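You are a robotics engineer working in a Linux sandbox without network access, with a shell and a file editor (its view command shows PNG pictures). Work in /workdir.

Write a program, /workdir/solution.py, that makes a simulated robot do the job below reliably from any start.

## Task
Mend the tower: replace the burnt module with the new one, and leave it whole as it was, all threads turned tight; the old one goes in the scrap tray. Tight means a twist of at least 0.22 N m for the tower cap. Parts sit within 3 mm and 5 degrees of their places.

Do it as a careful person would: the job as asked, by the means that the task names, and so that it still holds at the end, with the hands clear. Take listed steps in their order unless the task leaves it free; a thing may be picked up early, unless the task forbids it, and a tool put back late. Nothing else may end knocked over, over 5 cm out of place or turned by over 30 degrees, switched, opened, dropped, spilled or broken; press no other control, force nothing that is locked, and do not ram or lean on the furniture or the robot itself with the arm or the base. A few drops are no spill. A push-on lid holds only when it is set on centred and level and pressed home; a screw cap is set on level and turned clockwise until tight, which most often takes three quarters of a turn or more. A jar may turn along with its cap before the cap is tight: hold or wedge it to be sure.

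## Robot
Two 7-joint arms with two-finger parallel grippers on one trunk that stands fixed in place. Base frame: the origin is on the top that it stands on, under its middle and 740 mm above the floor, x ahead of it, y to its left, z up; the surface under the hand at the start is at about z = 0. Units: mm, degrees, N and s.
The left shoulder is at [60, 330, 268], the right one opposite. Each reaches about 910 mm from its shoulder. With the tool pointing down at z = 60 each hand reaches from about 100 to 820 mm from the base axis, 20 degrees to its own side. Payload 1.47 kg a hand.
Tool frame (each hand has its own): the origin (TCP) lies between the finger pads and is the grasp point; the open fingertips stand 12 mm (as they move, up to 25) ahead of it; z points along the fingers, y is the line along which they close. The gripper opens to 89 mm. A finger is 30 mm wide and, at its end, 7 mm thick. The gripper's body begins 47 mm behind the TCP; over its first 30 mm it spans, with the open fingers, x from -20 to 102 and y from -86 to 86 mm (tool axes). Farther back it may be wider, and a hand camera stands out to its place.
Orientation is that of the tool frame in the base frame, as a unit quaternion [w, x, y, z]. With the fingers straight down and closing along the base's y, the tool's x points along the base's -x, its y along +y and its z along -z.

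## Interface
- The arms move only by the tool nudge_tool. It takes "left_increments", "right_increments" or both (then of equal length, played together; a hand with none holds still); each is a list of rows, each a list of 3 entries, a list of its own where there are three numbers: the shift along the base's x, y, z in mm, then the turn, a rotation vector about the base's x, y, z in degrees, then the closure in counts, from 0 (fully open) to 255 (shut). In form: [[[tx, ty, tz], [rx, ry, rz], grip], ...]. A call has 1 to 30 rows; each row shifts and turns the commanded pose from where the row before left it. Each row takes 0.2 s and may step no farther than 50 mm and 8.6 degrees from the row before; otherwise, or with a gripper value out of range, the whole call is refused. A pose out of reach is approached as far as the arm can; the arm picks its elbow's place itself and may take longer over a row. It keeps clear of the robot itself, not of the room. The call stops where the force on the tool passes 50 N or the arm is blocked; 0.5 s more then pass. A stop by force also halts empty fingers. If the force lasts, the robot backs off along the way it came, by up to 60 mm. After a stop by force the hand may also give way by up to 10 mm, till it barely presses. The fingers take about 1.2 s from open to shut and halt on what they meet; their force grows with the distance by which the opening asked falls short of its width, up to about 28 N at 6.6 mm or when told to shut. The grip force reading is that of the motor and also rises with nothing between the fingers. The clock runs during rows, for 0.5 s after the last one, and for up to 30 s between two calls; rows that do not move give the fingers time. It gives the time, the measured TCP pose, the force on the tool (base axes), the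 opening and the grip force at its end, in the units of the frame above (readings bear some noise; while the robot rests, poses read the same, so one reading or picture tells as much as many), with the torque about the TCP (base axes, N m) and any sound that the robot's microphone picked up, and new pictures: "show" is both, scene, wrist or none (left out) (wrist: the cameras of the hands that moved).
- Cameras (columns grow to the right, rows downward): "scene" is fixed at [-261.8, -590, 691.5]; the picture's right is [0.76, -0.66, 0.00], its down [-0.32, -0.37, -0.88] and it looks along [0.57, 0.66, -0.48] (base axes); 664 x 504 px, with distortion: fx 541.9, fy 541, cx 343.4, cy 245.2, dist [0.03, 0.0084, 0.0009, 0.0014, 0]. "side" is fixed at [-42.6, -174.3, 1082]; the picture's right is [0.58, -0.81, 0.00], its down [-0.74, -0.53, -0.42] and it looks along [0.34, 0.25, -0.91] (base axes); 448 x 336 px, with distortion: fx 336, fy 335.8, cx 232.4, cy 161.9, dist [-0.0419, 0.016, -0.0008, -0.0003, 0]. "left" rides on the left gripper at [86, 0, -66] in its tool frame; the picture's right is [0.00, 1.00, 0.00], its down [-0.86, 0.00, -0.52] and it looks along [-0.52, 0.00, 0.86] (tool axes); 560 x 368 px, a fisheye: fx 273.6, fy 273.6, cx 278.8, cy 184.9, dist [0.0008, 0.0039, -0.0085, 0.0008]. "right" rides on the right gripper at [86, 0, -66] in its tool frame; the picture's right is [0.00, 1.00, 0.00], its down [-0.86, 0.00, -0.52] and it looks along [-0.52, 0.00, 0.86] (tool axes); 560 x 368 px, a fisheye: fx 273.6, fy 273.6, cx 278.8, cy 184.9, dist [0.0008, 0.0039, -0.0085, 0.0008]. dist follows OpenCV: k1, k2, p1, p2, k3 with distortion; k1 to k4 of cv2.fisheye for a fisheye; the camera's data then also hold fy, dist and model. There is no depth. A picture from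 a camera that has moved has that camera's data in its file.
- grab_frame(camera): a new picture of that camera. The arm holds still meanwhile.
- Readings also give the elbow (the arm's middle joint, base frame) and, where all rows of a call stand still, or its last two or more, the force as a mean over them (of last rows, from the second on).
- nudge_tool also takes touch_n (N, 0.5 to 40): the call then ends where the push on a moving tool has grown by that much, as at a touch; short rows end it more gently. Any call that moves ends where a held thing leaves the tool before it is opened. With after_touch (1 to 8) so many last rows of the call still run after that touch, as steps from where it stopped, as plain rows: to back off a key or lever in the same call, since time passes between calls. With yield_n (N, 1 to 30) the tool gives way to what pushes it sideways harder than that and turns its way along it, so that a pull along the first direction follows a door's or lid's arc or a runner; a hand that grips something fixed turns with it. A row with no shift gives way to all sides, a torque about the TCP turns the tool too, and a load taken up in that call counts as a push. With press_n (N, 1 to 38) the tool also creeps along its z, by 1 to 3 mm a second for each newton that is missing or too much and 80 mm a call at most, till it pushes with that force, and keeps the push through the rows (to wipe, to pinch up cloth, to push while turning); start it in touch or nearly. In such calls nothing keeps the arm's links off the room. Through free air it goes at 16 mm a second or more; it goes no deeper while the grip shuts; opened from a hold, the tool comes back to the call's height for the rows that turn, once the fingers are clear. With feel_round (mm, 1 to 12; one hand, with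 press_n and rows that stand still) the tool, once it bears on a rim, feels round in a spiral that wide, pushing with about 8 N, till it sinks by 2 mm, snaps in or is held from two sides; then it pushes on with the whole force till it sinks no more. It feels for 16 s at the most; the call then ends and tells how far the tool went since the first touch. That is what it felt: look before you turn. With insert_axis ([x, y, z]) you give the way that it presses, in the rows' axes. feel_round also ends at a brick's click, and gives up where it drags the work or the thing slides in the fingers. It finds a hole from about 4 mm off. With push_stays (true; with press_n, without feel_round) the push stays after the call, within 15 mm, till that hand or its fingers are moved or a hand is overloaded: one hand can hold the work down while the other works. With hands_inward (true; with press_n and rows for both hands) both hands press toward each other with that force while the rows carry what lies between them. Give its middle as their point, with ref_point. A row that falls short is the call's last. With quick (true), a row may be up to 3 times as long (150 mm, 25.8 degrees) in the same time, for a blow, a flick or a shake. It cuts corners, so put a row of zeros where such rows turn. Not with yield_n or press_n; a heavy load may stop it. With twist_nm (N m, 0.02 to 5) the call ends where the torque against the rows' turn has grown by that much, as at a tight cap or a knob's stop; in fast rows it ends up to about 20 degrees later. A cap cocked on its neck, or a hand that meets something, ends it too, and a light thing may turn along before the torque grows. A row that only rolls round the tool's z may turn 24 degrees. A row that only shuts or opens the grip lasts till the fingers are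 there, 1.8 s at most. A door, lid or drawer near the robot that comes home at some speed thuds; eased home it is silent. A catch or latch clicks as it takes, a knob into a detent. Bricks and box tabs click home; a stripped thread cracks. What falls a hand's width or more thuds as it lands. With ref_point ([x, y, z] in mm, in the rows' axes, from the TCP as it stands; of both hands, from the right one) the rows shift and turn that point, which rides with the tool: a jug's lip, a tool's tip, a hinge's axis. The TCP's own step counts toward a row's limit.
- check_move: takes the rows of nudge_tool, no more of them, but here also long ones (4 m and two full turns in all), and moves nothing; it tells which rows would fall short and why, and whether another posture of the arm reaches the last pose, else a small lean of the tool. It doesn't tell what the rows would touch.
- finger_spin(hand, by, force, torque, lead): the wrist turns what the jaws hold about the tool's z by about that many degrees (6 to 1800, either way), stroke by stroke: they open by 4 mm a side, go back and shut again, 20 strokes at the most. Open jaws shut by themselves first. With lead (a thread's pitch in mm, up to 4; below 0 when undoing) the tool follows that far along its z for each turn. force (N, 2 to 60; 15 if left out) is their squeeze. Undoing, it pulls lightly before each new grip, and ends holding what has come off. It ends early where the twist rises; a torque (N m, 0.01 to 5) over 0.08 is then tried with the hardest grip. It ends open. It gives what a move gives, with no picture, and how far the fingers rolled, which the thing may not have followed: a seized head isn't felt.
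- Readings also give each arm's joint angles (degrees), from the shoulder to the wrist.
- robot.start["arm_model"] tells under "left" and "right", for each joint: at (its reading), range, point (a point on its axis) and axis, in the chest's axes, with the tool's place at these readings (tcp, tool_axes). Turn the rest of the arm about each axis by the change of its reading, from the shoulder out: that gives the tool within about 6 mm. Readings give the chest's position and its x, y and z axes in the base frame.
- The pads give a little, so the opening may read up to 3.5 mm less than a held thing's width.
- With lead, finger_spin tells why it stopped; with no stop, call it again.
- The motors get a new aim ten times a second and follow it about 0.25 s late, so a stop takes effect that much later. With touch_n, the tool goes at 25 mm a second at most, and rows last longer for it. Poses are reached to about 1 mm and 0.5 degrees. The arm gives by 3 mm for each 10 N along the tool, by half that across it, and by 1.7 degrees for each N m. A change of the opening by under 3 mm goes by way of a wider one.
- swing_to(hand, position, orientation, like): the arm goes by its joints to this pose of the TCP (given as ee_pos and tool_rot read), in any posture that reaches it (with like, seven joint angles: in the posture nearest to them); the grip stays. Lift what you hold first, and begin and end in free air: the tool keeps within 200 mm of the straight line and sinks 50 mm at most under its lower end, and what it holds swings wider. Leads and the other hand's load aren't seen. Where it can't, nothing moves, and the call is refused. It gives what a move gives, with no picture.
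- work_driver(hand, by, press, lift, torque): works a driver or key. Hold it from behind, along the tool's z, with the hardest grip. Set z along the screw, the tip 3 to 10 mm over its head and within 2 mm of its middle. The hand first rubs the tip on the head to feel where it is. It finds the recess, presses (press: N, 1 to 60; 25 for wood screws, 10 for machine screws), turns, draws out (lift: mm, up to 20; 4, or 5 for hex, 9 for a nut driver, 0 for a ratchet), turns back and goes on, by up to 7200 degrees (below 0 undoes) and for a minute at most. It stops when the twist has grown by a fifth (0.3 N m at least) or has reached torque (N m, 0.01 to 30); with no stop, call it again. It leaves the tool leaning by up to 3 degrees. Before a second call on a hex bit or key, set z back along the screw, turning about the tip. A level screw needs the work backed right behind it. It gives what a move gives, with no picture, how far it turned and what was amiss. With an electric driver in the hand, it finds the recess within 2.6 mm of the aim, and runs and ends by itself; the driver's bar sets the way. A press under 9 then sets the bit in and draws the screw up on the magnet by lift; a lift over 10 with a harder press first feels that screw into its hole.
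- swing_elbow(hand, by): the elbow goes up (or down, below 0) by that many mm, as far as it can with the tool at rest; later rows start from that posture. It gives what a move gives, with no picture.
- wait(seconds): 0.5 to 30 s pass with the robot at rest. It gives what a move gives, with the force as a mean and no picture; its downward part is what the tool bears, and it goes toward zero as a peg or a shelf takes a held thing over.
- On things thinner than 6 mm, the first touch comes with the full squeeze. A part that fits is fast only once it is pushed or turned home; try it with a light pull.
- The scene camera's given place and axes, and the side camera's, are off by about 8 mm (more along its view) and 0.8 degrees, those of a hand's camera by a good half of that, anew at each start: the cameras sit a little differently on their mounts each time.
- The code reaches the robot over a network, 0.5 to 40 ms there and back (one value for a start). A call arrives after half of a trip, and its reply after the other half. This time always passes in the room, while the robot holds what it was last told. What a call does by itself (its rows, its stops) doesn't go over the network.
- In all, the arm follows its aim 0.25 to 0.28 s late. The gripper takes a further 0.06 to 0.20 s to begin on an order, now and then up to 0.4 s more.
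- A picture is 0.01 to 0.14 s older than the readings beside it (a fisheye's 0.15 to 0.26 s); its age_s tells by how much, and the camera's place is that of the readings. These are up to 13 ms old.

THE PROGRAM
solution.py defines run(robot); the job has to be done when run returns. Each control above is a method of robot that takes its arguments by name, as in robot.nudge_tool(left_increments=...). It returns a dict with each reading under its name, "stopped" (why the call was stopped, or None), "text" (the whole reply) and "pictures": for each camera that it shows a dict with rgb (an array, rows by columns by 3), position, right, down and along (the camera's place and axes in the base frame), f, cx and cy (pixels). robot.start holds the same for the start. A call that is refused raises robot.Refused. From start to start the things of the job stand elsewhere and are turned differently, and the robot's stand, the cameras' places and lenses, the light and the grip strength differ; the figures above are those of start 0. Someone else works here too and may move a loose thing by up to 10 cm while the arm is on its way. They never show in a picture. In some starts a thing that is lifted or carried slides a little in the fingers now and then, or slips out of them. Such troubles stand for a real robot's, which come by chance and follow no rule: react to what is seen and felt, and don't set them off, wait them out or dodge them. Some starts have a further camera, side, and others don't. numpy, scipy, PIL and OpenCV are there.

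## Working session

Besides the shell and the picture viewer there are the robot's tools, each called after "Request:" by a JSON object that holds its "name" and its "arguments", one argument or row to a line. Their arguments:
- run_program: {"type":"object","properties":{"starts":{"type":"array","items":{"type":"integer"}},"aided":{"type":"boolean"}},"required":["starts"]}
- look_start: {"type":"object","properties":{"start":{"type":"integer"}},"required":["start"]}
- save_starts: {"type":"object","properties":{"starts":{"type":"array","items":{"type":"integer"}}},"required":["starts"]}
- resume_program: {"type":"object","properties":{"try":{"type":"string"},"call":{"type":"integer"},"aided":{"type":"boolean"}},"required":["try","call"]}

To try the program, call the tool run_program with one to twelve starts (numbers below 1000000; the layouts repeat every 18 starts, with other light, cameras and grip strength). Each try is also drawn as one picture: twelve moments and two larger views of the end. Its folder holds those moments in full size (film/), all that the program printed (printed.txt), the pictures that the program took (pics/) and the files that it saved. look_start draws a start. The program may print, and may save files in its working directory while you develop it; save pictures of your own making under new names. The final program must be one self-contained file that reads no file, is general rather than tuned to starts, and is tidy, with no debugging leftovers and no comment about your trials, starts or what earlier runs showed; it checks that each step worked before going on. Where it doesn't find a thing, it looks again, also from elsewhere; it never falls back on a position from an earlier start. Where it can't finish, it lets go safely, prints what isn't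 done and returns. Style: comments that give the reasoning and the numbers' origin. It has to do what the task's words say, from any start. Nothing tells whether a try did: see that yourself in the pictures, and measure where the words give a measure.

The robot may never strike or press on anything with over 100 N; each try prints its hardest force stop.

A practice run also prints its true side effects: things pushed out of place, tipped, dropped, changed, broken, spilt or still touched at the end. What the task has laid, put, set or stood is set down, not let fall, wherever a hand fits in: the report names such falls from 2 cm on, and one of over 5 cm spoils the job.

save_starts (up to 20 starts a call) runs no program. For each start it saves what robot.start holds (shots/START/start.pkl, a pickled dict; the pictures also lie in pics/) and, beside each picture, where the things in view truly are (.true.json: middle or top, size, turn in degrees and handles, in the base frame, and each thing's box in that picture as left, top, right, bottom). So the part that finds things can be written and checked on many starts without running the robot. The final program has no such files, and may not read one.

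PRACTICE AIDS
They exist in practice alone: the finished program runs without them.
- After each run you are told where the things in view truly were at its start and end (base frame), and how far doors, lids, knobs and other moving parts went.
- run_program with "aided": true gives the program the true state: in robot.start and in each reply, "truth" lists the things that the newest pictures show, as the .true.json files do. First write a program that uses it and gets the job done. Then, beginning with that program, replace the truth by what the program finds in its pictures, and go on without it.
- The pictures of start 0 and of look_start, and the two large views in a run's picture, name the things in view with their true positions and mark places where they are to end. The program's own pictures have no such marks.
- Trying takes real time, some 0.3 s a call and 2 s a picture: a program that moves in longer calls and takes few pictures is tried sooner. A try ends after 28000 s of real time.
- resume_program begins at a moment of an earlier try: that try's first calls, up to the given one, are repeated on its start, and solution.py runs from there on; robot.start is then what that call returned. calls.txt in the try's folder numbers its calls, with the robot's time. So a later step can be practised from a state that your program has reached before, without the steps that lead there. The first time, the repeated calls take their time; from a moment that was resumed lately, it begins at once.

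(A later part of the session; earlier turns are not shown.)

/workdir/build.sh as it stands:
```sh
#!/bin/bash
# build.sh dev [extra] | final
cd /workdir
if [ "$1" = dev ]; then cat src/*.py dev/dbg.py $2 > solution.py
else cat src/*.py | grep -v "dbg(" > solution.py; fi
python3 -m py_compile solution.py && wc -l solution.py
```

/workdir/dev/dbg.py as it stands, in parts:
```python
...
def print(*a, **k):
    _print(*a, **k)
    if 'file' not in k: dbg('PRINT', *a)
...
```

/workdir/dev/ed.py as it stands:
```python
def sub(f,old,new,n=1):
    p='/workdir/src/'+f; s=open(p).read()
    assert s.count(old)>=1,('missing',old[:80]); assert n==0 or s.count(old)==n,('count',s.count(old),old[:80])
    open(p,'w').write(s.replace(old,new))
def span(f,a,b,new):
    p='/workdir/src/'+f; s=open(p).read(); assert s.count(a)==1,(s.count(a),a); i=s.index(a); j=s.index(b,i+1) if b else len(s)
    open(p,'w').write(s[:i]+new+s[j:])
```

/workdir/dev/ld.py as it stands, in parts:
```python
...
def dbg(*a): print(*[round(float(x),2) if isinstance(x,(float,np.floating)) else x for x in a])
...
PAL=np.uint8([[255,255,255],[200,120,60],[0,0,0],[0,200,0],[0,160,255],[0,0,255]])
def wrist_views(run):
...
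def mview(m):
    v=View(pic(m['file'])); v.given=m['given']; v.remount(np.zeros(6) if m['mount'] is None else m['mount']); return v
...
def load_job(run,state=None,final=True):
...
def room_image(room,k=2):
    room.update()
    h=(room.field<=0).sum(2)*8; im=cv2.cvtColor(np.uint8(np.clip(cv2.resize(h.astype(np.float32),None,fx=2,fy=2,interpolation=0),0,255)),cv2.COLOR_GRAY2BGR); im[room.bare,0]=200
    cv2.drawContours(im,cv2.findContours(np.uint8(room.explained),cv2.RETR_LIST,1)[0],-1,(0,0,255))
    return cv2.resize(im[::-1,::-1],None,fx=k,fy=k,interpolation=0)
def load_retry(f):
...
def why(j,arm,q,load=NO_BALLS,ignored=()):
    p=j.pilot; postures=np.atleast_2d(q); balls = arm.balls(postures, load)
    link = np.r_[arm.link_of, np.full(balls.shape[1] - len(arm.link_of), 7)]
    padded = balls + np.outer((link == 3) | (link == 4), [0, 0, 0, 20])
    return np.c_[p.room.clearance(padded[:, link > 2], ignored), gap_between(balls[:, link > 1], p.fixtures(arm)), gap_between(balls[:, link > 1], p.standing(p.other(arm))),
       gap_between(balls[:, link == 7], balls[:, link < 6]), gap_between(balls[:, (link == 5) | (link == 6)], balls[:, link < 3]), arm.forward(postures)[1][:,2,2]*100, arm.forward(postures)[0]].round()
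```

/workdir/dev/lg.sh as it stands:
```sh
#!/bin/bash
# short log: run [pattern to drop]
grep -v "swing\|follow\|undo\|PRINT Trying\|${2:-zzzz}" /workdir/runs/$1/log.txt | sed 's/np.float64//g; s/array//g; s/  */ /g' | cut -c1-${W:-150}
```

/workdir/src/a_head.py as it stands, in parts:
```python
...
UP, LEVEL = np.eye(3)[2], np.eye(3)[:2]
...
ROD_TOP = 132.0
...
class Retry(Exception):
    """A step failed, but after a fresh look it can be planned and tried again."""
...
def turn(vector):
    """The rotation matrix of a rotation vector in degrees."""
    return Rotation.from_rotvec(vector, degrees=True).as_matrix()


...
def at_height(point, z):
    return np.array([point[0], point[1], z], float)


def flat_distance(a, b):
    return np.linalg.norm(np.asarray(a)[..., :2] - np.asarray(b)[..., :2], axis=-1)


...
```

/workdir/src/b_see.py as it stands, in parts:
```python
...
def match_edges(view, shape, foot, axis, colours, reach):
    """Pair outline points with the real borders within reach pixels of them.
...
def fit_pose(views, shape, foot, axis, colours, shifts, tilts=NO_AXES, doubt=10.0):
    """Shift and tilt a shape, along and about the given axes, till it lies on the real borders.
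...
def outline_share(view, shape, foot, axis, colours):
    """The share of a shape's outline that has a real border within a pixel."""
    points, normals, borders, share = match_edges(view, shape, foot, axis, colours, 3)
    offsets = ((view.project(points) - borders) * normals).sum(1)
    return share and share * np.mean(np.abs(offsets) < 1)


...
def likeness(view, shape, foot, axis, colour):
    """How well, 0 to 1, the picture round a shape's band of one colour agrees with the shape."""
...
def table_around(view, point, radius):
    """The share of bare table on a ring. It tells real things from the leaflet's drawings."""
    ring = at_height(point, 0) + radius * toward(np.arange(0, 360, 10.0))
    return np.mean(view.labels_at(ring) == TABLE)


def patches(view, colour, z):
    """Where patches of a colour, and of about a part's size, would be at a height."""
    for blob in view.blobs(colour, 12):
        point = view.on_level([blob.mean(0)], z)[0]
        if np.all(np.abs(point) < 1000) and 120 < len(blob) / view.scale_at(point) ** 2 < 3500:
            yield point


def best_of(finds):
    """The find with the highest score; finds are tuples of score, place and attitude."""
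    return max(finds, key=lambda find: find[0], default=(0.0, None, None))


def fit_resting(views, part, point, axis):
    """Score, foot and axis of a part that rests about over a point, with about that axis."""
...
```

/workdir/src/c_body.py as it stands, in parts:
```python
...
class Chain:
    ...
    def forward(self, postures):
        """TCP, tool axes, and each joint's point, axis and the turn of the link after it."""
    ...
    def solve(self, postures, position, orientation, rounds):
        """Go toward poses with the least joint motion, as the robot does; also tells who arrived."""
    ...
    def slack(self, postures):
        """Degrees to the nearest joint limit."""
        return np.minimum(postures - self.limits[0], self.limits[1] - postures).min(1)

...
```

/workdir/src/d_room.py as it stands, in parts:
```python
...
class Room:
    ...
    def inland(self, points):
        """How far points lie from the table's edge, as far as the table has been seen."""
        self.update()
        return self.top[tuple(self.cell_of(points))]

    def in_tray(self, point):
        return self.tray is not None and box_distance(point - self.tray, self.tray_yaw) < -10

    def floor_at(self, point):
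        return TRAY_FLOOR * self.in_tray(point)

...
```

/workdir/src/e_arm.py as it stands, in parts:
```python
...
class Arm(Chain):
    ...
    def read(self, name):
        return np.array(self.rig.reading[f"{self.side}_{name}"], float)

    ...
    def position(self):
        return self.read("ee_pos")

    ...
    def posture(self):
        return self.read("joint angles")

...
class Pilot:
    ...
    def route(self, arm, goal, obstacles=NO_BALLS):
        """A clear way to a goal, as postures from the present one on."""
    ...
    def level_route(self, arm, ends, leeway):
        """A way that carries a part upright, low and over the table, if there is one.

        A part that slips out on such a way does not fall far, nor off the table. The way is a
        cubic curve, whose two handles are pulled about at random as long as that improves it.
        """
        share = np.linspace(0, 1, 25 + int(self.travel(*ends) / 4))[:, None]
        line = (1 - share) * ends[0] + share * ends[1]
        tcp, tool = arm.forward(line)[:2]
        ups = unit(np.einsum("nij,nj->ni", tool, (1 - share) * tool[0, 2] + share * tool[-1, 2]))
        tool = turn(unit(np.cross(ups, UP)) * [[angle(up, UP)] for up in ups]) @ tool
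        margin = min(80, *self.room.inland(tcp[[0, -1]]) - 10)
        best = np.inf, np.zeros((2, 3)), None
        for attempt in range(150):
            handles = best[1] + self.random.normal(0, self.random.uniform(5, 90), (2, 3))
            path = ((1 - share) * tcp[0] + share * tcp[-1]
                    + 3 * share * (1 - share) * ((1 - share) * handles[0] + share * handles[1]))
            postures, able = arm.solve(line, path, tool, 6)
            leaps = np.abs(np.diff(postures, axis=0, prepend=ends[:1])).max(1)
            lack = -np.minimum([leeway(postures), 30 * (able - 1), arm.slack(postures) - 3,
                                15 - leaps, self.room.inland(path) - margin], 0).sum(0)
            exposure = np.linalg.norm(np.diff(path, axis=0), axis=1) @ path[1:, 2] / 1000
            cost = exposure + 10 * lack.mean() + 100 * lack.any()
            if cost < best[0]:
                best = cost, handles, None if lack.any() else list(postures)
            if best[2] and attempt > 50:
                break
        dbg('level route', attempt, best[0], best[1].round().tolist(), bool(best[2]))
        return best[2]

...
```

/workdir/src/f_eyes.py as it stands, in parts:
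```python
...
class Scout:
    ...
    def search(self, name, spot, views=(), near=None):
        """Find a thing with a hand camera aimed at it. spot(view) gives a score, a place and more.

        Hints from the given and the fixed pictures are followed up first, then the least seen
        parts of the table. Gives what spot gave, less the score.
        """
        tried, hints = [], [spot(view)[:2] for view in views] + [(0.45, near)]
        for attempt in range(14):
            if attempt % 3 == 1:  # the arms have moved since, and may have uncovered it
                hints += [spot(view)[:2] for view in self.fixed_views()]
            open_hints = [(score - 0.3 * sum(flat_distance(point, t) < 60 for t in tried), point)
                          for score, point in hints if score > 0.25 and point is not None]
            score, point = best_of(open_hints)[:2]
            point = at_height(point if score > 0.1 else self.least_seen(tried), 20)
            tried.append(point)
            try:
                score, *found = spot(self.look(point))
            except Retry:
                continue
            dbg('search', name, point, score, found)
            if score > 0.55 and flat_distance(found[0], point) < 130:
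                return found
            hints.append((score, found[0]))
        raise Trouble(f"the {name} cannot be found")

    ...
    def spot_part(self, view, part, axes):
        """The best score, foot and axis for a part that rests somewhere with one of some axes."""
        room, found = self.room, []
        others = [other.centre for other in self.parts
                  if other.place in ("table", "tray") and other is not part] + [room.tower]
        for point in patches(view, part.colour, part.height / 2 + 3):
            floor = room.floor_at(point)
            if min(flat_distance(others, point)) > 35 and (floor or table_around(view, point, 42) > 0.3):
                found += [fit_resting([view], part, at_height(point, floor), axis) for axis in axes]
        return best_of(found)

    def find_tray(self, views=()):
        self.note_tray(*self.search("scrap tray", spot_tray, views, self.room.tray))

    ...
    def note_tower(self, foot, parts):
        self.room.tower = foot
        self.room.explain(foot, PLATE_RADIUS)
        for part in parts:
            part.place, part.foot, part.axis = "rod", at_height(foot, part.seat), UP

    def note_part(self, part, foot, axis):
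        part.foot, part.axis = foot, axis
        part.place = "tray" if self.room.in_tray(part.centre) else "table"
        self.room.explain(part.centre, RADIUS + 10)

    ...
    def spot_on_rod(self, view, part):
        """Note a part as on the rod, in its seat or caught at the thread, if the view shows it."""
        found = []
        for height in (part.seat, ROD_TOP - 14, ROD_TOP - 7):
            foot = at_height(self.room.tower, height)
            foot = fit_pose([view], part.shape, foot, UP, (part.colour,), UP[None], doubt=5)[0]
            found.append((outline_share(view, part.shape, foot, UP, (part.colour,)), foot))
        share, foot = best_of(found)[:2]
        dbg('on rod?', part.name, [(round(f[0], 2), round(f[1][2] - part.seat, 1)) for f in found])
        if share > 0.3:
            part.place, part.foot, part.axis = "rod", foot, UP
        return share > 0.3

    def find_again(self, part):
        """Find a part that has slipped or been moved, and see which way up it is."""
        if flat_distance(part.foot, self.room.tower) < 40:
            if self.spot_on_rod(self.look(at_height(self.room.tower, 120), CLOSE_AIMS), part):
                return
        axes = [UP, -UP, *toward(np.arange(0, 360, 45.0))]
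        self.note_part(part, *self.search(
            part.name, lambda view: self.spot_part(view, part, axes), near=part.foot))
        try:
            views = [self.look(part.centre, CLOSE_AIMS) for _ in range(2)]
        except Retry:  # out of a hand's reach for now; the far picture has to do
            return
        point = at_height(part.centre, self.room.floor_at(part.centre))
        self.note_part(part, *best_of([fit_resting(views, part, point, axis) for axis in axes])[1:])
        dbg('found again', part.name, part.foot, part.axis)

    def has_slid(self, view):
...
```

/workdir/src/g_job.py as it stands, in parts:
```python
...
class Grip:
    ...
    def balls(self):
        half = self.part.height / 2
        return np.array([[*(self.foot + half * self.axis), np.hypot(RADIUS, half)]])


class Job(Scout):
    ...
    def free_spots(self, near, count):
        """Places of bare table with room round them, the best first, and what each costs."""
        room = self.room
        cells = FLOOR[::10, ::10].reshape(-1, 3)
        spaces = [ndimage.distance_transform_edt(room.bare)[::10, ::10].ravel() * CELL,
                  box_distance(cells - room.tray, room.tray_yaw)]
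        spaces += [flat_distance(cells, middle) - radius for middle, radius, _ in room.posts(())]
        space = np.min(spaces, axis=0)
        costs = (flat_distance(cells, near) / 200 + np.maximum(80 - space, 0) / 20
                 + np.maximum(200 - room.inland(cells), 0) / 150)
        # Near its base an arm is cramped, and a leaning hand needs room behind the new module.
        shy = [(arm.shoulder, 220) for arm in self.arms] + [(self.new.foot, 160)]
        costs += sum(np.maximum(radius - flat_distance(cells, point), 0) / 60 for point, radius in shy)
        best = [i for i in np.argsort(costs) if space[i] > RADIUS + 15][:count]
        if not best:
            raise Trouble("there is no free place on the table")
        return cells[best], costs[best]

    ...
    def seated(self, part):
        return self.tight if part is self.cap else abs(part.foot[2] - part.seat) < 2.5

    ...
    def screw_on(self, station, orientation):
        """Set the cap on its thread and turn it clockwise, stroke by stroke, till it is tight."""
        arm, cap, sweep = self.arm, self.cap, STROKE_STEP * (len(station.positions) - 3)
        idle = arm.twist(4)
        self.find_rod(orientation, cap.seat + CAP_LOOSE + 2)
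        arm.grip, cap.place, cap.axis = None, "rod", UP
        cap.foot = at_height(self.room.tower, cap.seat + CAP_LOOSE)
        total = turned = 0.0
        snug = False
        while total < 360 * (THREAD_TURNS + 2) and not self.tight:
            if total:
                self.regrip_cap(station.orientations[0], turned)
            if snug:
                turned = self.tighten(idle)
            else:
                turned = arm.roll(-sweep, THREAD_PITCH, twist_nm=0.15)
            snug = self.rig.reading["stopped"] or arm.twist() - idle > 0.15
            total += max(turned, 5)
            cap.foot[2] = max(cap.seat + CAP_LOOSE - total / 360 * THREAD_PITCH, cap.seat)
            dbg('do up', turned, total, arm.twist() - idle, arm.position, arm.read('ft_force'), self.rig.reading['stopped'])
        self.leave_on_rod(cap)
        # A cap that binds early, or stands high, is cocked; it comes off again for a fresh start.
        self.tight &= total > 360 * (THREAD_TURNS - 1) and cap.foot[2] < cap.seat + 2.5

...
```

```bash
cd /workdir && cat > dev/pv.py <<'EOF'
# pictures and labels: run:call ...
exec(open('dev/ld.py').read())
ims=[]
for a in sys.argv[1:]:
    run,c=a.split(':'); m=wrist_views('runs/'+run)[int(c)]; v=mview(m)
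    ims.append(np.vstack([np.uint8(v.rgb[:,:,::-1]),PAL[v.labels]])[:,60:500])
cv2.imwrite('v/m.png',np.hstack(ims))
EOF
python3 dev/pv.py 018_start5:310 018_start5:314 018_start3:350 018_start9:338
```

```text
(no output)
```

View /workdir/v/m.png

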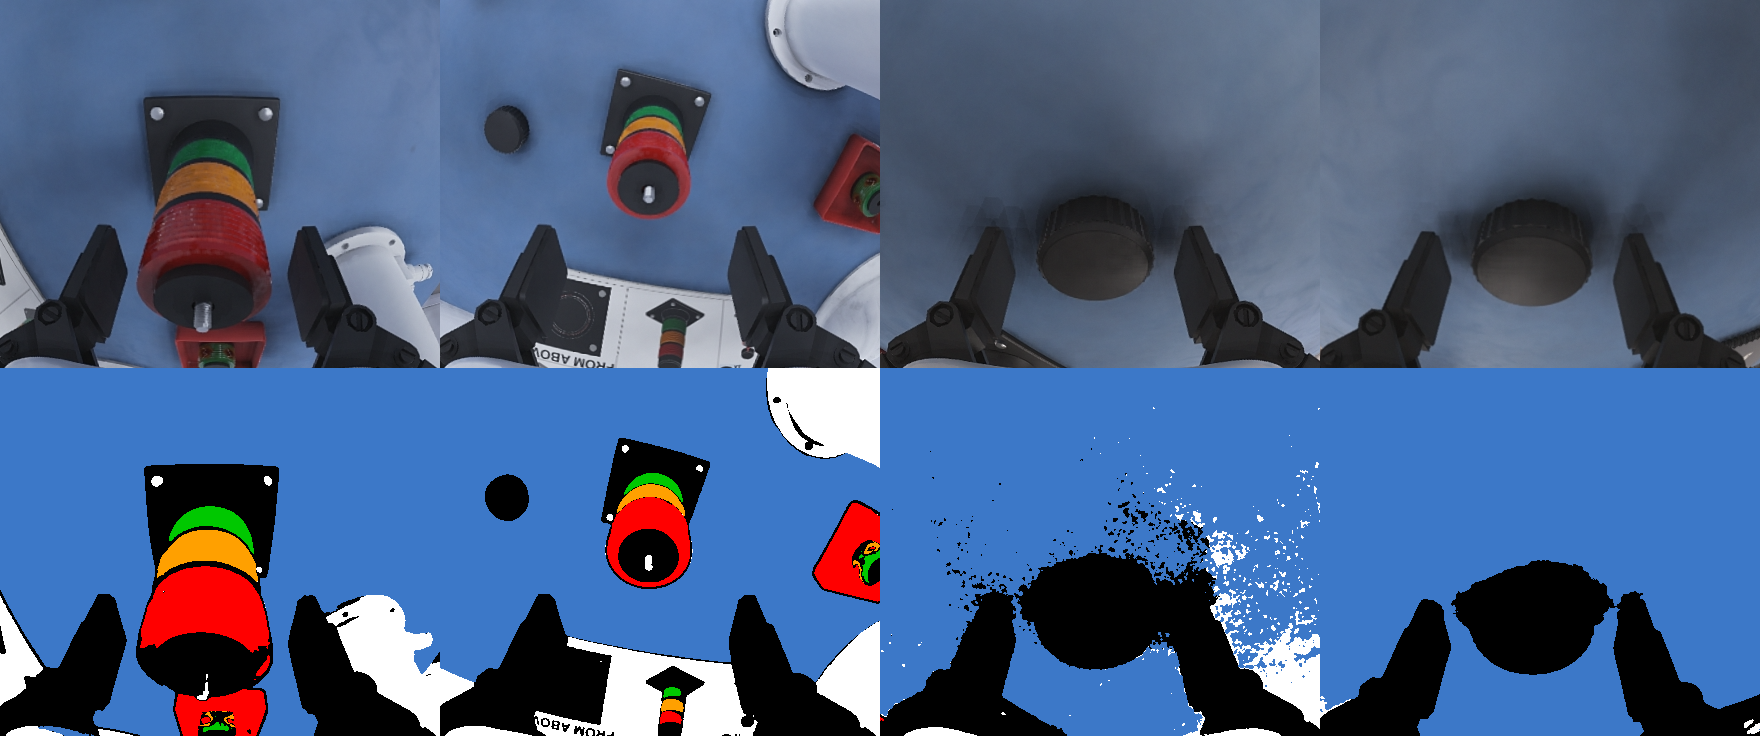

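```bash
cd /workdir && sed -n '/^\[270 /,/^\[286 /p' runs/018_start13/log.txt | sed 's/  */ /g' | cut -c1-130 | head -32; grep "swing right" runs/018_start13/log.txt | awk -F'[][ ]+' '$2<277' | tail -1;  W=150 dev/lg.sh 018_start3 "level\|TRUTH-seen" | sed -n '/^\[255 /,/^\[296 /p' | grep -v "^chest\|^left"
```

```text
[270 405s] grip orange module drop -1.1 tip 0.88 share 0.67 open 49.2 
[270 405s] level route 51 44.63 [[24.0, 180.0, 11.0], [71.0, -27.0, -66.0]] True
[271 410s] swing right [ 307. -225. 646.] [143. -12. -78. 30. -29. 148. -20.] off 6
[272 410s] REFUSED swing_to right [ 281. -555. 603.] [ 84. -6. -119. 42. -8. 139. 95.]
[271 410s] RETRY swing_to was refused: it found no way there; nothing moved
[272 412s] follow [ 328. -265. 640.] stray 4.84
[273 414s] follow [ 342. -306. 634.] stray 7.22
[274 416s] follow [ 348. -359. 629.] stray 12.99
[275 418s] follow [ 349. -406. 622.] stray 15.28
[276 420s] follow [ 335. -459. 618.] stray 24.23
[277 420s] REFUSED swing_to right [ 335. -459. 616.] [ 101. -7. -109. 38. -13. 142. 61.]
[276 420s] RETRY swing_to was refused: it found no way there; nothing moved
[277 422s] STOP nudge_tool stopped in row 7 (left hand): the arm was blocked (arm near the other arm); the commanded pose is now t
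[277 422s] RETRY the arm was stopped on its way
[278 422s] REFUSED swing_to right [ 333. -284. 582.] [111. 7. -97. 54. -17. 143. -9.]
[277 422s] RETRY swing_to was refused: it found no way there; nothing moved
[278 424s] STOP nudge_tool stopped in row 4 (left hand): the arm was blocked (arm near the other arm); the commanded pose is now t
[278 424s] RETRY the arm was stopped on its way
[279 424s] REFUSED swing_to right [ 329. -370. 569.] [ 92. -25. -73. 55. 1. 144. 57.]
[278 424s] RETRY swing_to was refused: it found no way there; nothing moved
[279 425s] STOP nudge_tool stopped in row 2 (left hand): the arm was blocked (arm near the other arm); the commanded pose is now t
[279 425s] RETRY the arm was stopped on its way
[279 425s] RETRY the right arm cannot get out of the way
[279 425s] level route 51 171.1 [[98.0, -67.0, -289.0], [63.0, -118.0, -239.0]] True
[280 427s] STOP nudge_tool stopped in row 2 (left hand): the arm was blocked (arm near the other arm); the commanded pose is now t
[280 427s] SHORT nudge_tool ['left hand out of reach, approached as far as the arm can: row 1 (row 1: the arm would meet the other
[280 427s] RETRY the arm was stopped on its way
[280 427s] level route 91 164.72 [[139.0, -61.0, -228.0], [49.0, -60.0, -357.0]] True
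[281 428s] SHORT nudge_tool ['left hand out of reach, approached as far as the arm can: row 1 (row 1: the arm would meet the other
[281 428s] follow [ 41. -200. 200.] stray 122.78
[282 429s] swing left [ 123. -151. 148.] [ 11. 34. 80. 119. -39. 61. -6.] 
[283 431s] follow [188. -94. 109.] stray 43.14
[271 410s]   swing right [ 307. -225.  646.] [143. -12. -78.  30. -29. 148. -20.] off 6
[255 405s] 134.5 over rod [ 0.4 0.45 134.5 ]
[256 408s] 118.0 on rod [ 1.1 0.75 118. ] [-0.4 -0.4 0.2]
[257 416s] STOP nudge_tool stopped in row 2 (left hand): it sank and bears again, or is held from two sides; the commanded pose is now the measured on
[257 416s] 54.1 felt [ 0.27 1.23 54.1 ] [200.0, -240.0]
the left tool went since the first touch: [-0.4, 0.7, -63.7]
stopped in row 2 (left hand): it sank and bears again, or is held from two sides; the commanded pose is now the measured one
[258 418s] 54.1 slide [ 0.4 0.93 54.1 ] [ 0.2 0.3 -0.5] stopped in row 3 (left hand): the force on the tool changed by as much as was asked; the comma
[261 420s] on rod? orange module [((0.15), (0.7)), ((0.0), (75.7)), ((0.0), (63.8))]
[265 428s] on rod? orange module [((0.84), (3.0)), ((0.03), (66.5)), ((0.03), (66.5))]
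[265 428s] way orange module left 0.0 2.23 2.24
[271 438s] TRUTH-model [ 1.06 -0.47 -2.84] tilt 0 0.02
[272 441s] TRUTH-model [ 0.96 0.43 -3.14] tilt 0 0.02
[274 442s] TRUTH-model [ 0.96 0.33 -2.74] tilt 0 0.02
[274 442s] grip orange module drop 0.63 tip 0.82 share 0.72 open 50.1 
[281 451s] TRUTH-model [ 1.36 0.53 -3.24] tilt 0 0.02
[281 451s] grip orange module drop 0.6 tip 0.87 share 0.71 open 50.1 
[287 458s] TRUTH-model [ 1.36 -0.07 -2.84] tilt 0 0.02
[287 458s] 135.04 over rod [ -0.36 -0.06 135.04]
[288 462s] TRUTH-model [ 1.06 0.43 -3.44] tilt 0 0.02
[288 462s] 120.64 on rod [ -0.06 0.44 120.64] [-0.4 0.6 -0.1]
[289 469s] STOP nudge_tool stopped in row 2 (left hand): it sank and bears again, or is held from two sides; the commanded pose is now the measured on
[289 469s] TRUTH-model [ 1.2 0.57 -2.74] tilt 0 0.24
[289 469s] 56.94 felt [-0.25 0.38 56.94] [90.0, -350.0]
the left tool went since the first touch: [-0.4, -0.2, -63.6]
stopped in row 2 (left hand): it sank and bears again, or is held from two sides; the commanded pose is now the measured one
[290 470s] TRUTH-model [ 0.9 -0.1 -2.74] tilt 0 0.15
[290 470s] 56.94 slide [ 0.06 0.01 56.94] [-0.2 -0.2 0.2] stopped in row 2 (left hand): the force on the tool changed by as much as was asked; the com
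[291 471s] TRUTH-model [ 1. -0.03 -2.84] tilt 0 0.24
[292 472s] TRUTH-model [ 1.6 -0.2 -2.74] tilt 0 0.15
[292 472s] 56.94 slide [-0.64 0.11 56.94] [0.2 0.3 0.5] stopped in row 5 (left hand): the force on the tool changed by as much as was asked; the comma
[293 473s] TRUTH-model [ 1.2 0.47 -3.34] tilt 0 0.24
[294 474s] TRUTH-model [ 1. 0.7 -2.84] tilt 0 0.15
[294 474s] 57.04 slide [-0.04 0.21 57.04] [-1.7 -0.3 0.4] stopped in row 4 (left hand): the force on the tool changed by as much as was asked; the com
[295 475s] TRUTH-model [ 1.4 0.2 -2.74] tilt 0 0.15
[296 477s] TRUTH-model [ 1.1 -0.4 -2.84] tilt 0 0.15
```

```bash
cd /workdir; cat > /tmp/a.py <<'EOF'
exec(open('dev/ld.py').read())
for f in sorted(glob.glob('runs/018_start13/retry_*.pkl'),key=lambda f:int(f.split('_')[-1][:-4]))[:8]:
    j=load_retry(f); L,R=j.arms
    a=L.balls(L.posture[None])[0]; b=R.balls(R.posture[None])[0]
    d=np.linalg.norm(a[:,None,:3]-b[None,:,:3],axis=2)-a[:,None,3]-b[None,:,3]
    la=np.r_[L.link_of,np.full(len(a)-len(L.link_of),7)]
    print(f[-7:-4],L.posture.round(),R.posture.round(),L.position.round(),L.read('ft_force'),[(i,k,int(d[la==i][:,la==k].min())) for i in range(8) for k in range(8) if d[la==i][:,la==k].min()<40])
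    if '277' in f: print(j.rig.reading['text'][:300], j.rig.reading['stopped'])
EOF
python3 /tmp/a.py | sed 's/  */ /g; s/\. / /g'
```

```text
_83 [ 26 46 85 105 -49 75 -89.] [ 96 -41 -22 92 -18 126 24.] [ 47 -201 190.] [ 0.6 -0.4 0.3] [(7, 0, 30), (7, 1, 30), (7, 2, 13)]
277 [ 28 44 84 103 -46 76 -8.] [ 99 -3 -126 42 -6 139 71.] [ 41 -200 200.] [ 0.1 0.9 -0.5] [(7, 0, 34), (7, 1, 13), (7, 2, -3)]
time_s: 422.0
left_ee_pos: [40.6, -200.4, 200.5]
left_tool_rot: [-0.002, -0.422, 0.907, -0.001]
left_ft_force: [0.1, 0.9, -0.5]
left_wrist_torque: [0.0, 0.02, 0.0]
left_opening: 49.2
left_grip_force: 27.2
left_joint angles: [27.9, 44.3, 83.6, 102.7, -45.5, 76.3, -7.7]
left_elbow: [219.2, 188.0, 471 stopped in row 7 (left hand): the arm was blocked (arm near the other arm); the commanded pose is now the measured one
278 [ 28 44 84 103 -46 76 -8.] [ 99 -2 -124 43 -6 139 65.] [ 41 -200 200.] [-0.5 -0.1 0 ] [(7, 0, 35), (7, 1, 14), (7, 2, -3)]
279 [ 28 44 84 103 -46 76 -8.] [ 99 -2 -123 43 -6 139 66.] [ 41 -200 200.] [ 0.6 -0.7 0 ] [(7, 0, 35), (7, 1, 14), (7, 2, -3)]
280 [ 28 44 84 103 -46 76 -8.] [ 99 -2 -123 43 -6 139 65.] [ 41 -200 200.] [ 0.1 -0.6 0.4] [(7, 0, 35), (7, 1, 14), (7, 2, -3)]
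386 [ 32 -30 -7 99 -4 110 -77.] [ 38 39 56 109 -10 73 49.] [318 243 492.] [0.4 0.7 0 ] [(2, 6, 0)]
387 [ 32 -36 -11 101 -5 112 -76.] [ 38 39 56 109 -10 73 49.] [296 283 501.] [-0.3 0.4 -0.2] [(2, 6, 0)]
389 [ 40 -24 -6 117 -3 87 -84.] [ 38 39 56 109 -10 73 49.] [361 146 369.] [ 0 -0.5 0.2] [(2, 6, 9)]
```

```bash
cd /workdir && cat > dev/t14.py <<'EOF'
exec(open('dev/ld.py').read())
import re,collections
R=collections.defaultdict(list)
for run in sorted(glob.glob('runs/01[578]_*')):
    j=load_job(run); W=wrist_views(run)
    for l in open(run+'/log.txt'):
        m=re.match(r'\[(\d+) .*on rod\? (\w+)',l)
        if not m or int(m[1]) not in W or ('start5' in run and int(m[1])>320) or (run,m[1])==('runs/017_start3','338'): continue
        v=mview(W[int(m[1])]); k=[p.name.split()[0] for p in j.parts].index(m[2])
        for kind,i in (('pos',k),('neg',k+1)):
            if i>4 or k==0 and i==1: continue
            p=j.parts[i]; out=[]
            for h in (p.seat,ROD_TOP-14,ROD_TOP-7):
                foot=fit_pose([v],p.shape,at_height(j.room.tower,h),UP,(p.colour,),UP[None],doubt=5)[0]
                out.append((outline_share(v,p.shape,foot,UP,(p.colour,)),match_edges(v,p.shape,foot,UP,(p.colour,),3)[3],likeness(v,p.shape,foot,UP,p.colour)))
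            out=np.array(out)
            R[kind,i==4].append(out[0] if kind=='pos' else out.max(0))
            if kind=='pos' and i<4: R['high',False].append(out[0]-out[1:].max(0))
for k,v in R.items(): print(k,len(v)); print(np.percentile(v,[0,10,50,90,100],axis=0).T)
EOF
python3 dev/t14.py
```

```text
('pos', False) 46
[[0.15 0.29 0.5  0.69 0.93]
 [0.49 0.7  0.85 0.96 1.  ]
 [0.7  0.74 0.85 0.94 0.96]]
('high', False) 46
[[ 0.    0.25  0.48  0.69  0.93]
 [-0.01  0.41  0.82  0.93  0.97]
 [-0.01  0.41  0.76  0.92  0.95]]
('neg', False) 30
[[0.   0.   0.   0.02 0.06]
 [0.   0.   0.   0.05 0.27]
 [0.   0.   0.   0.02 0.1 ]]
('neg', True) 15
[[0.1  0.11 0.13 0.24 0.28]
 [0.22 0.24 0.33 0.58 0.6 ]
 [0.26 0.27 0.32 0.51 0.63]]
('pos', True) 11
[[0.51 0.53 0.61 0.79 0.84]
 [0.93 0.95 0.99 1.   1.  ]
 [0.72 0.76 0.89 0.93 0.93]]
```

```bash
cd /workdir && cat > /tmp/e.py <<'EOF'
exec(open('/workdir/dev/ed.py').read())
span('f_eyes.py','''        found = []
        for height in (part.seat''','    def find_again(self','''        shape, colour, found = part.shape, part.colour, []
        for height in (part.seat, ROD_TOP - 14, ROD_TOP - 7):
            foot = at_height(self.room.tower, height)
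            foot = fit_pose([view], shape, foot, UP, [colour], UP[None], doubt=5)[0]
            found.append((likeness(view, shape, foot, UP, colour)
                          + match_edges(view, shape, foot, UP, [colour], 3)[3], foot))
        score, foot = best_of(found)[:2]
        dbg('on rod?', part.name, score, foot[2] - part.seat)
        if score < (1.45 if part is self.cap else 0.8):  # a bare spigot is dark too: up to 1.25
            return False
        self.note_tower(self.room.tower, [part])
        if foot[2] > part.seat + 3.5:  # one picture tells the height to 3 mm
            part.foot = foot
        return True

''')
sub('g_job.py','abs(part.foot[2] - part.seat) < 2.5','part.foot[2] <= part.seat')
sub('g_job.py','cap.foot[2] < cap.seat + 2.5','cap.foot[2] < cap.seat + 2')
span('f_eyes.py','''        for point in patches(view, part.colour, part.height / 2 + 3):''','''    def find_tray(self''','''        points = [point for point in patches(view, part.colour, part.height / 2 + 3)
                  if min(flat_distance(others, point)) > 35
                  and (room.in_tray(point) or table_around(view, point, 42) > 0.3)]
        if part.place != "lost":  # shadows may join its patch to the fingers'
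            points.append(part.centre)
        return best_of([fit_resting([view], part, at_height(point, room.floor_at(point)), axis)
                        for point in points for axis in axes])

''')
sub('f_eyes.py','room, found = self.room, []','room = self.room')
sub('f_eyes.py','''            if score > 0.55 and flat_distance''','''            # A plain view scores 0.8 or more; less has to do only when no better one turns up.
            if score > max(0.72 - 0.02 * attempt, 0.55) and flat_distance''')
sub('f_eyes.py','''        self.note_part(part, *best_of([fit_resting(views, part, point, axis) for axis in axes])[1:])
        dbg('found again', part.name, part.foot, part.axis)
''','''        score, *pose = best_of([fit_resting(views, part, point, axis) for axis in axes])
        dbg('found again', part.name, score, pose)
        if score < 0.4:
            part.place = "lost"
            raise Retry(f"what seemed to be the {part.name} is something else")
        self.note_part(part, *pose)
''')
sub('g_job.py','''        # Near its base an arm is cramped, and a leaning hand needs room behind the new module.
        shy = [(arm.shoulder, 220) for arm in self.arms] + [(self.new.foot, 160)]
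''','''        # Near its base an arm is cramped, a leaning hand needs room behind the new module, and
        # the red module would be hard to see if it slipped into the red tray.
        shy = [(arm.shoulder, 220) for arm in self.arms] + [(self.new.foot, 160), (room.tray, 200)]
''')
EOF
python3 /tmp/e.py; grep -h "search" runs/01[78]_*/log.txt | grep -v "red module" | sed 's/\[[^]]*\]//; s/\[[^]]*\]/:/; s/\[.*//' | sort | awk -F: '{a[$1]=a[$1] $2} END{for(k in a) print k, a[k]}' | sed 's/  */ /g'
cat > /tmp/a.py <<'EOF'
exec(open('dev/ld.py').read())
for f in ['4/retry_112','4/retry_114','9/retry_125','9/retry_153','9/retry_155','9/retry_268','9/retry_270']:
    j=load_retry(f'runs/018_start{f}.pkl'); a,goal,obs=j.last_route; arm=j.arms[a]
    print(f,arm.side,j.arm.grip.part.name,arm.posture.round(),goal.round(),arm.position.round(),arm.forward(goal[None])[0].round(),len(obs))
EOF
python3 /tmp/a.py | sed 's/  */ /g; s/\. / /g'; grep -h "level route" runs/018_start[49]/log.txt | grep -B1 False | cut -c1-120
```

```text
 search scrap tray 0.86 0.88 0.89 0.9 0.92 0.92 0.93 0.93 0.94 0.94 0.95 0.95 
 search new module 0.53 0.77 0.78 0.79 0.79 0.82 0.85 0.85 0.86 0.87 0.87 0.88 0.88 
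 search tower 0.72 0.74 0.75 0.8 0.8 0.8 0.8 0.8 0.82 0.83 0.85 0.85 
 search orange module 0.86 0.87 
 search whole tower 0.65 0.69 0.72 0.74 0.77 0.83 0.84 0.85 0.86 0.87 
 search cap 0.48 0.78 0.8 0.89 0.9 0.91 0.91 0.93 0.94 0.94 0.95 
4/retry_112 left red module [-105 59 145 159 -30 76 52.] [-120 44 95 142 -55 58 -106.] [260 200 193.] [[400 500 91.]] 88
4/retry_114 left red module [-105 59 145 159 -30 76 52.] [-121 32 101 147 -44 49 103.] [260 200 193.] [[400 450 91.]] 0
9/retry_125 left red module [ 84 -65 -42 158 -38 82 -160.] [ 60 -35 -80 147 -47 51 -135.] [260 200 193.] [[400 450 91.]] 0
9/retry_153 left orange module [ 85 -66 -41 157 -37 84 -80.] [ 60 -40 -79 146 -49 56 18.] [260 201 203.] [[400 450 102.]] 0
9/retry_155 left orange module [ 85 -66 -41 157 -37 84 -80.] [ 82 39 -102 146 49 55 94.] [260 201 203.] [[400 450 102.]] 0
9/retry_268 left orange module [-123 34 103 147 -44 52 3.] [-118 53 156 159 -20 73 -7.] [399 450 100.] [[260 200 203.]] 0
9/retry_270 left orange module [-123 34 103 147 -44 52 3.] [-118 53 156 159 -20 73 -97.] [399 450 100.] [[260 200 203.]] 0
[112 192s] level route 51 53.06 [[138.0, 102.0, 49.0], [-42.0, -63.0, -93.0]] True
[112 192s] level route 149 148.25 [[13.0, -93.0, 43.0], [-33.0, -72.0, -45.0]] False
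[114 195s] level route 149 156.02 [[72.0, 43.0, 22.0], [-110.0, -164.0, 2.0]] False
--
[98 155s] level route 51 48.56 [[-123.0, -50.0, 57.0], [39.0, 133.0, -61.0]] True
[125 196s] level route 149 143.06 [[33.0, 12.0, 3.0], [48.0, 84.0, -105.0]] False
--
[127 198s] level route 51 45.34 [[55.0, -67.0, 11.0], [-9.0, 16.0, -82.0]] True
[153 240s] level route 149 224.89 [[-41.0, -70.0, 47.0], [64.0, 107.0, 336.0]] False
[155 242s] level route 149 179.82 [[53.0, 40.0, -68.0], [-68.0, 35.0, -55.0]] False
[157 244s] level route 149 171.9 [[7.0, 28.0, -74.0], [-73.0, -58.0, -58.0]] False
[157 244s] level route 149 176.33 [[-15.0, -37.0, 70.0], [-75.0, -59.0, -140.0]] False
--
[227 364s] level route 51 39.8 [[93.0, -106.0, -115.0], [-48.0, -137.0, 15.0]] True
[268 423s] level route 149 192.52 [[8.0, 124.0, -89.0], [25.0, 70.0, -57.0]] False
[270 426s] level route 149 167.22 [[10.0, 138.0, -74.0], [-30.0, -145.0, 42.0]] False
[272 428s] level route 149 149.1 [[-48.0, -81.0, -21.0], [-37.0, -65.0, 51.0]] False
[272 428s] level route 149 157.25 [[12.0, 28.0, -137.0], [4.0, -7.0, 75.0]] False
```

```bash
cd /workdir && cat > /tmp/e.py <<'EOF'
exec(open('/workdir/dev/ed.py').read())
sub('f_eyes.py','''A plain view scores 0.8 or more; less''','''A plain view scores 0.7 or more; less''')
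sub('f_eyes.py','''score > max(0.72 - 0.02 * attempt, 0.55) and''','''score > 0.65 - 0.01 * attempt and''')
span('e_arm.py','''        best = np.inf, np.zeros((2, 3)), None''','''            leaps =''','''        best = np.inf, np.zeros((2, 4)), None
        for attempt in range(200):
            handles = best[1] + self.random.normal(0, self.random.uniform(2, 9) ** 2, (2, 4))
            bow = 3 * share * (1 - share) * ((1 - share) * handles[0] + share * handles[1])
            path = (1 - share) * tcp[0] + share * tcp[-1] + bow[:, :3]
            postures, able = arm.solve(line, path, turn(bow[:, 3:] * UP) @ tool, 6)
''')
sub('e_arm.py','''            exposure = np.linalg.norm(np.diff(path, axis=0), axis=1) @ path[1:, 2] / 1000
''','''            strides = np.linalg.norm(np.diff(np.c_[path, bow[:, 3]], axis=0), axis=1)
            exposure = strides @ path[1:, 2] / 1000
''')
sub('e_arm.py','''cubic curve, whose two handles are pulled about at random as long as that improves it.''','''cubic curve in place and heading, improved by pulling its two handles about at random.''')
EOF
python3 /tmp/e.py; cat > /tmp/a.py <<'EOF'
exec(open('dev/ld.py').read())
for f in ['4/retry_112','4/retry_114','9/retry_125','9/retry_153','9/retry_155','9/retry_268','9/retry_270']:
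    j=load_retry(f'runs/018_start{f}.pkl'); a,goal,obs=j.last_route; arm=j.arms[a]
    for _ in range(2):
      with suppress(Retry): j.pilot.route(arm,goal,obs)
EOF
time python3 /tmp/a.py | cut -c1-130; ./build.sh dev
```

```text
level route 199 195.13 [[165.0, 178.0, 171.0, -22.0], [10.0, -24.0, 78.0, 42.0]] False
level route 66 48.65 [[86.0, 5.0, 14.0, 49.0], [-4.0, 26.0, -73.0, -33.0]] True
level route 114 50.98 [[22.0, -126.0, 49.0, 102.0], [-11.0, 47.0, -77.0, 115.0]] True
level route 199 151.65 [[76.0, 19.0, -39.0, 151.0], [-41.0, 74.0, -19.0, -5.0]] False
level route 199 144.39 [[96.0, 75.0, -41.0, -46.0], [-119.0, -82.0, -76.0, 105.0]] False
level route 199 144.04 [[70.0, 53.0, -27.0, -5.0], [2.0, 86.0, -97.0, 0.0]] False
level route 199 162.69 [[83.0, -1.0, -53.0, -37.0], [-17.0, 209.0, -89.0, 91.0]] False
level route 199 150.22 [[103.0, 57.0, -56.0, 51.0], [-50.0, 82.0, -76.0, -33.0]] False
level route 199 176.64 [[61.0, 41.0, -66.0, -88.0], [-0.0, 155.0, -106.0, 103.0]] False
level route 199 174.42 [[84.0, 31.0, -39.0, -75.0], [-61.0, 117.0, -85.0, -16.0]] False
level route 199 205.16 [[-10.0, 66.0, 59.0, -127.0], [86.0, 25.0, 172.0, 29.0]] False
level route 199 171.27 [[36.0, 13.0, -28.0, 18.0], [26.0, 126.0, -168.0, 115.0]] False
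level route 199 148.14 [[-39.0, 79.0, -72.0, -25.0], [83.0, 104.0, -74.0, 28.0]] False
level route 199 150.7 [[32.0, 127.0, -17.0, 7.0], [67.0, 101.0, -71.0, -19.0]] False
1924 solution.py
real	0m16.676s
user	0m16.581s
sys	0m0.255s
```

```bash
cd /workdir && cat > /tmp/a.py <<'EOF'
exec(open('dev/ld.py').read())
for f in ['9/retry_125','9/retry_268']:
    j=load_retry(f'runs/018_start{f}.pkl'); a,goal,obs=j.last_route; arm=j.arms[a]
    P=np.linspace(arm.posture,goal,7); print(np.c_[why(j,arm,P,arm.load),arm.slack(P).round(),j.room.inland(arm.forward(P)[0])].astype(int))
im=room_image(j.room,2); cv2.imwrite('v/m.png',im)
EOF
python3 /tmp/a.py
```

```text
[[  21  228  339   56   95 -100  259  200  192   15  335]
 [  14  245  371   74  100 -100  291  214  177   19  365]
 [  -6  241  415   79  104 -100  324  238  160   23  400]
 [  -5  237  465   79  108 -100  355  274  142   27  415]
 [   4  233  473   79  112 -100  380  322  123   30  390]
 [   8  230  470   79  115 -100  396  382  106   32  375]
 [  38  226  466   79  119 -100  400  450   91   34  370]]
[[  44  319  527   79   65 -100  398  450  100   34  370]
 [  -8  319  526   79   63 -100  397  388  121   32  375]
 [ -21  318  524   79   64 -100  383  332  142   30  385]
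 [ -24  317  471   79   66 -100  361  285  163   28  410]
 [ -17  304  420   79   69 -100  331  247  180   26  405]
 [   8  267  373   79   73 -100  296  218  194   24  370]
 [  22  235  334   79   77 -100  260  200  203   19  335]]
```

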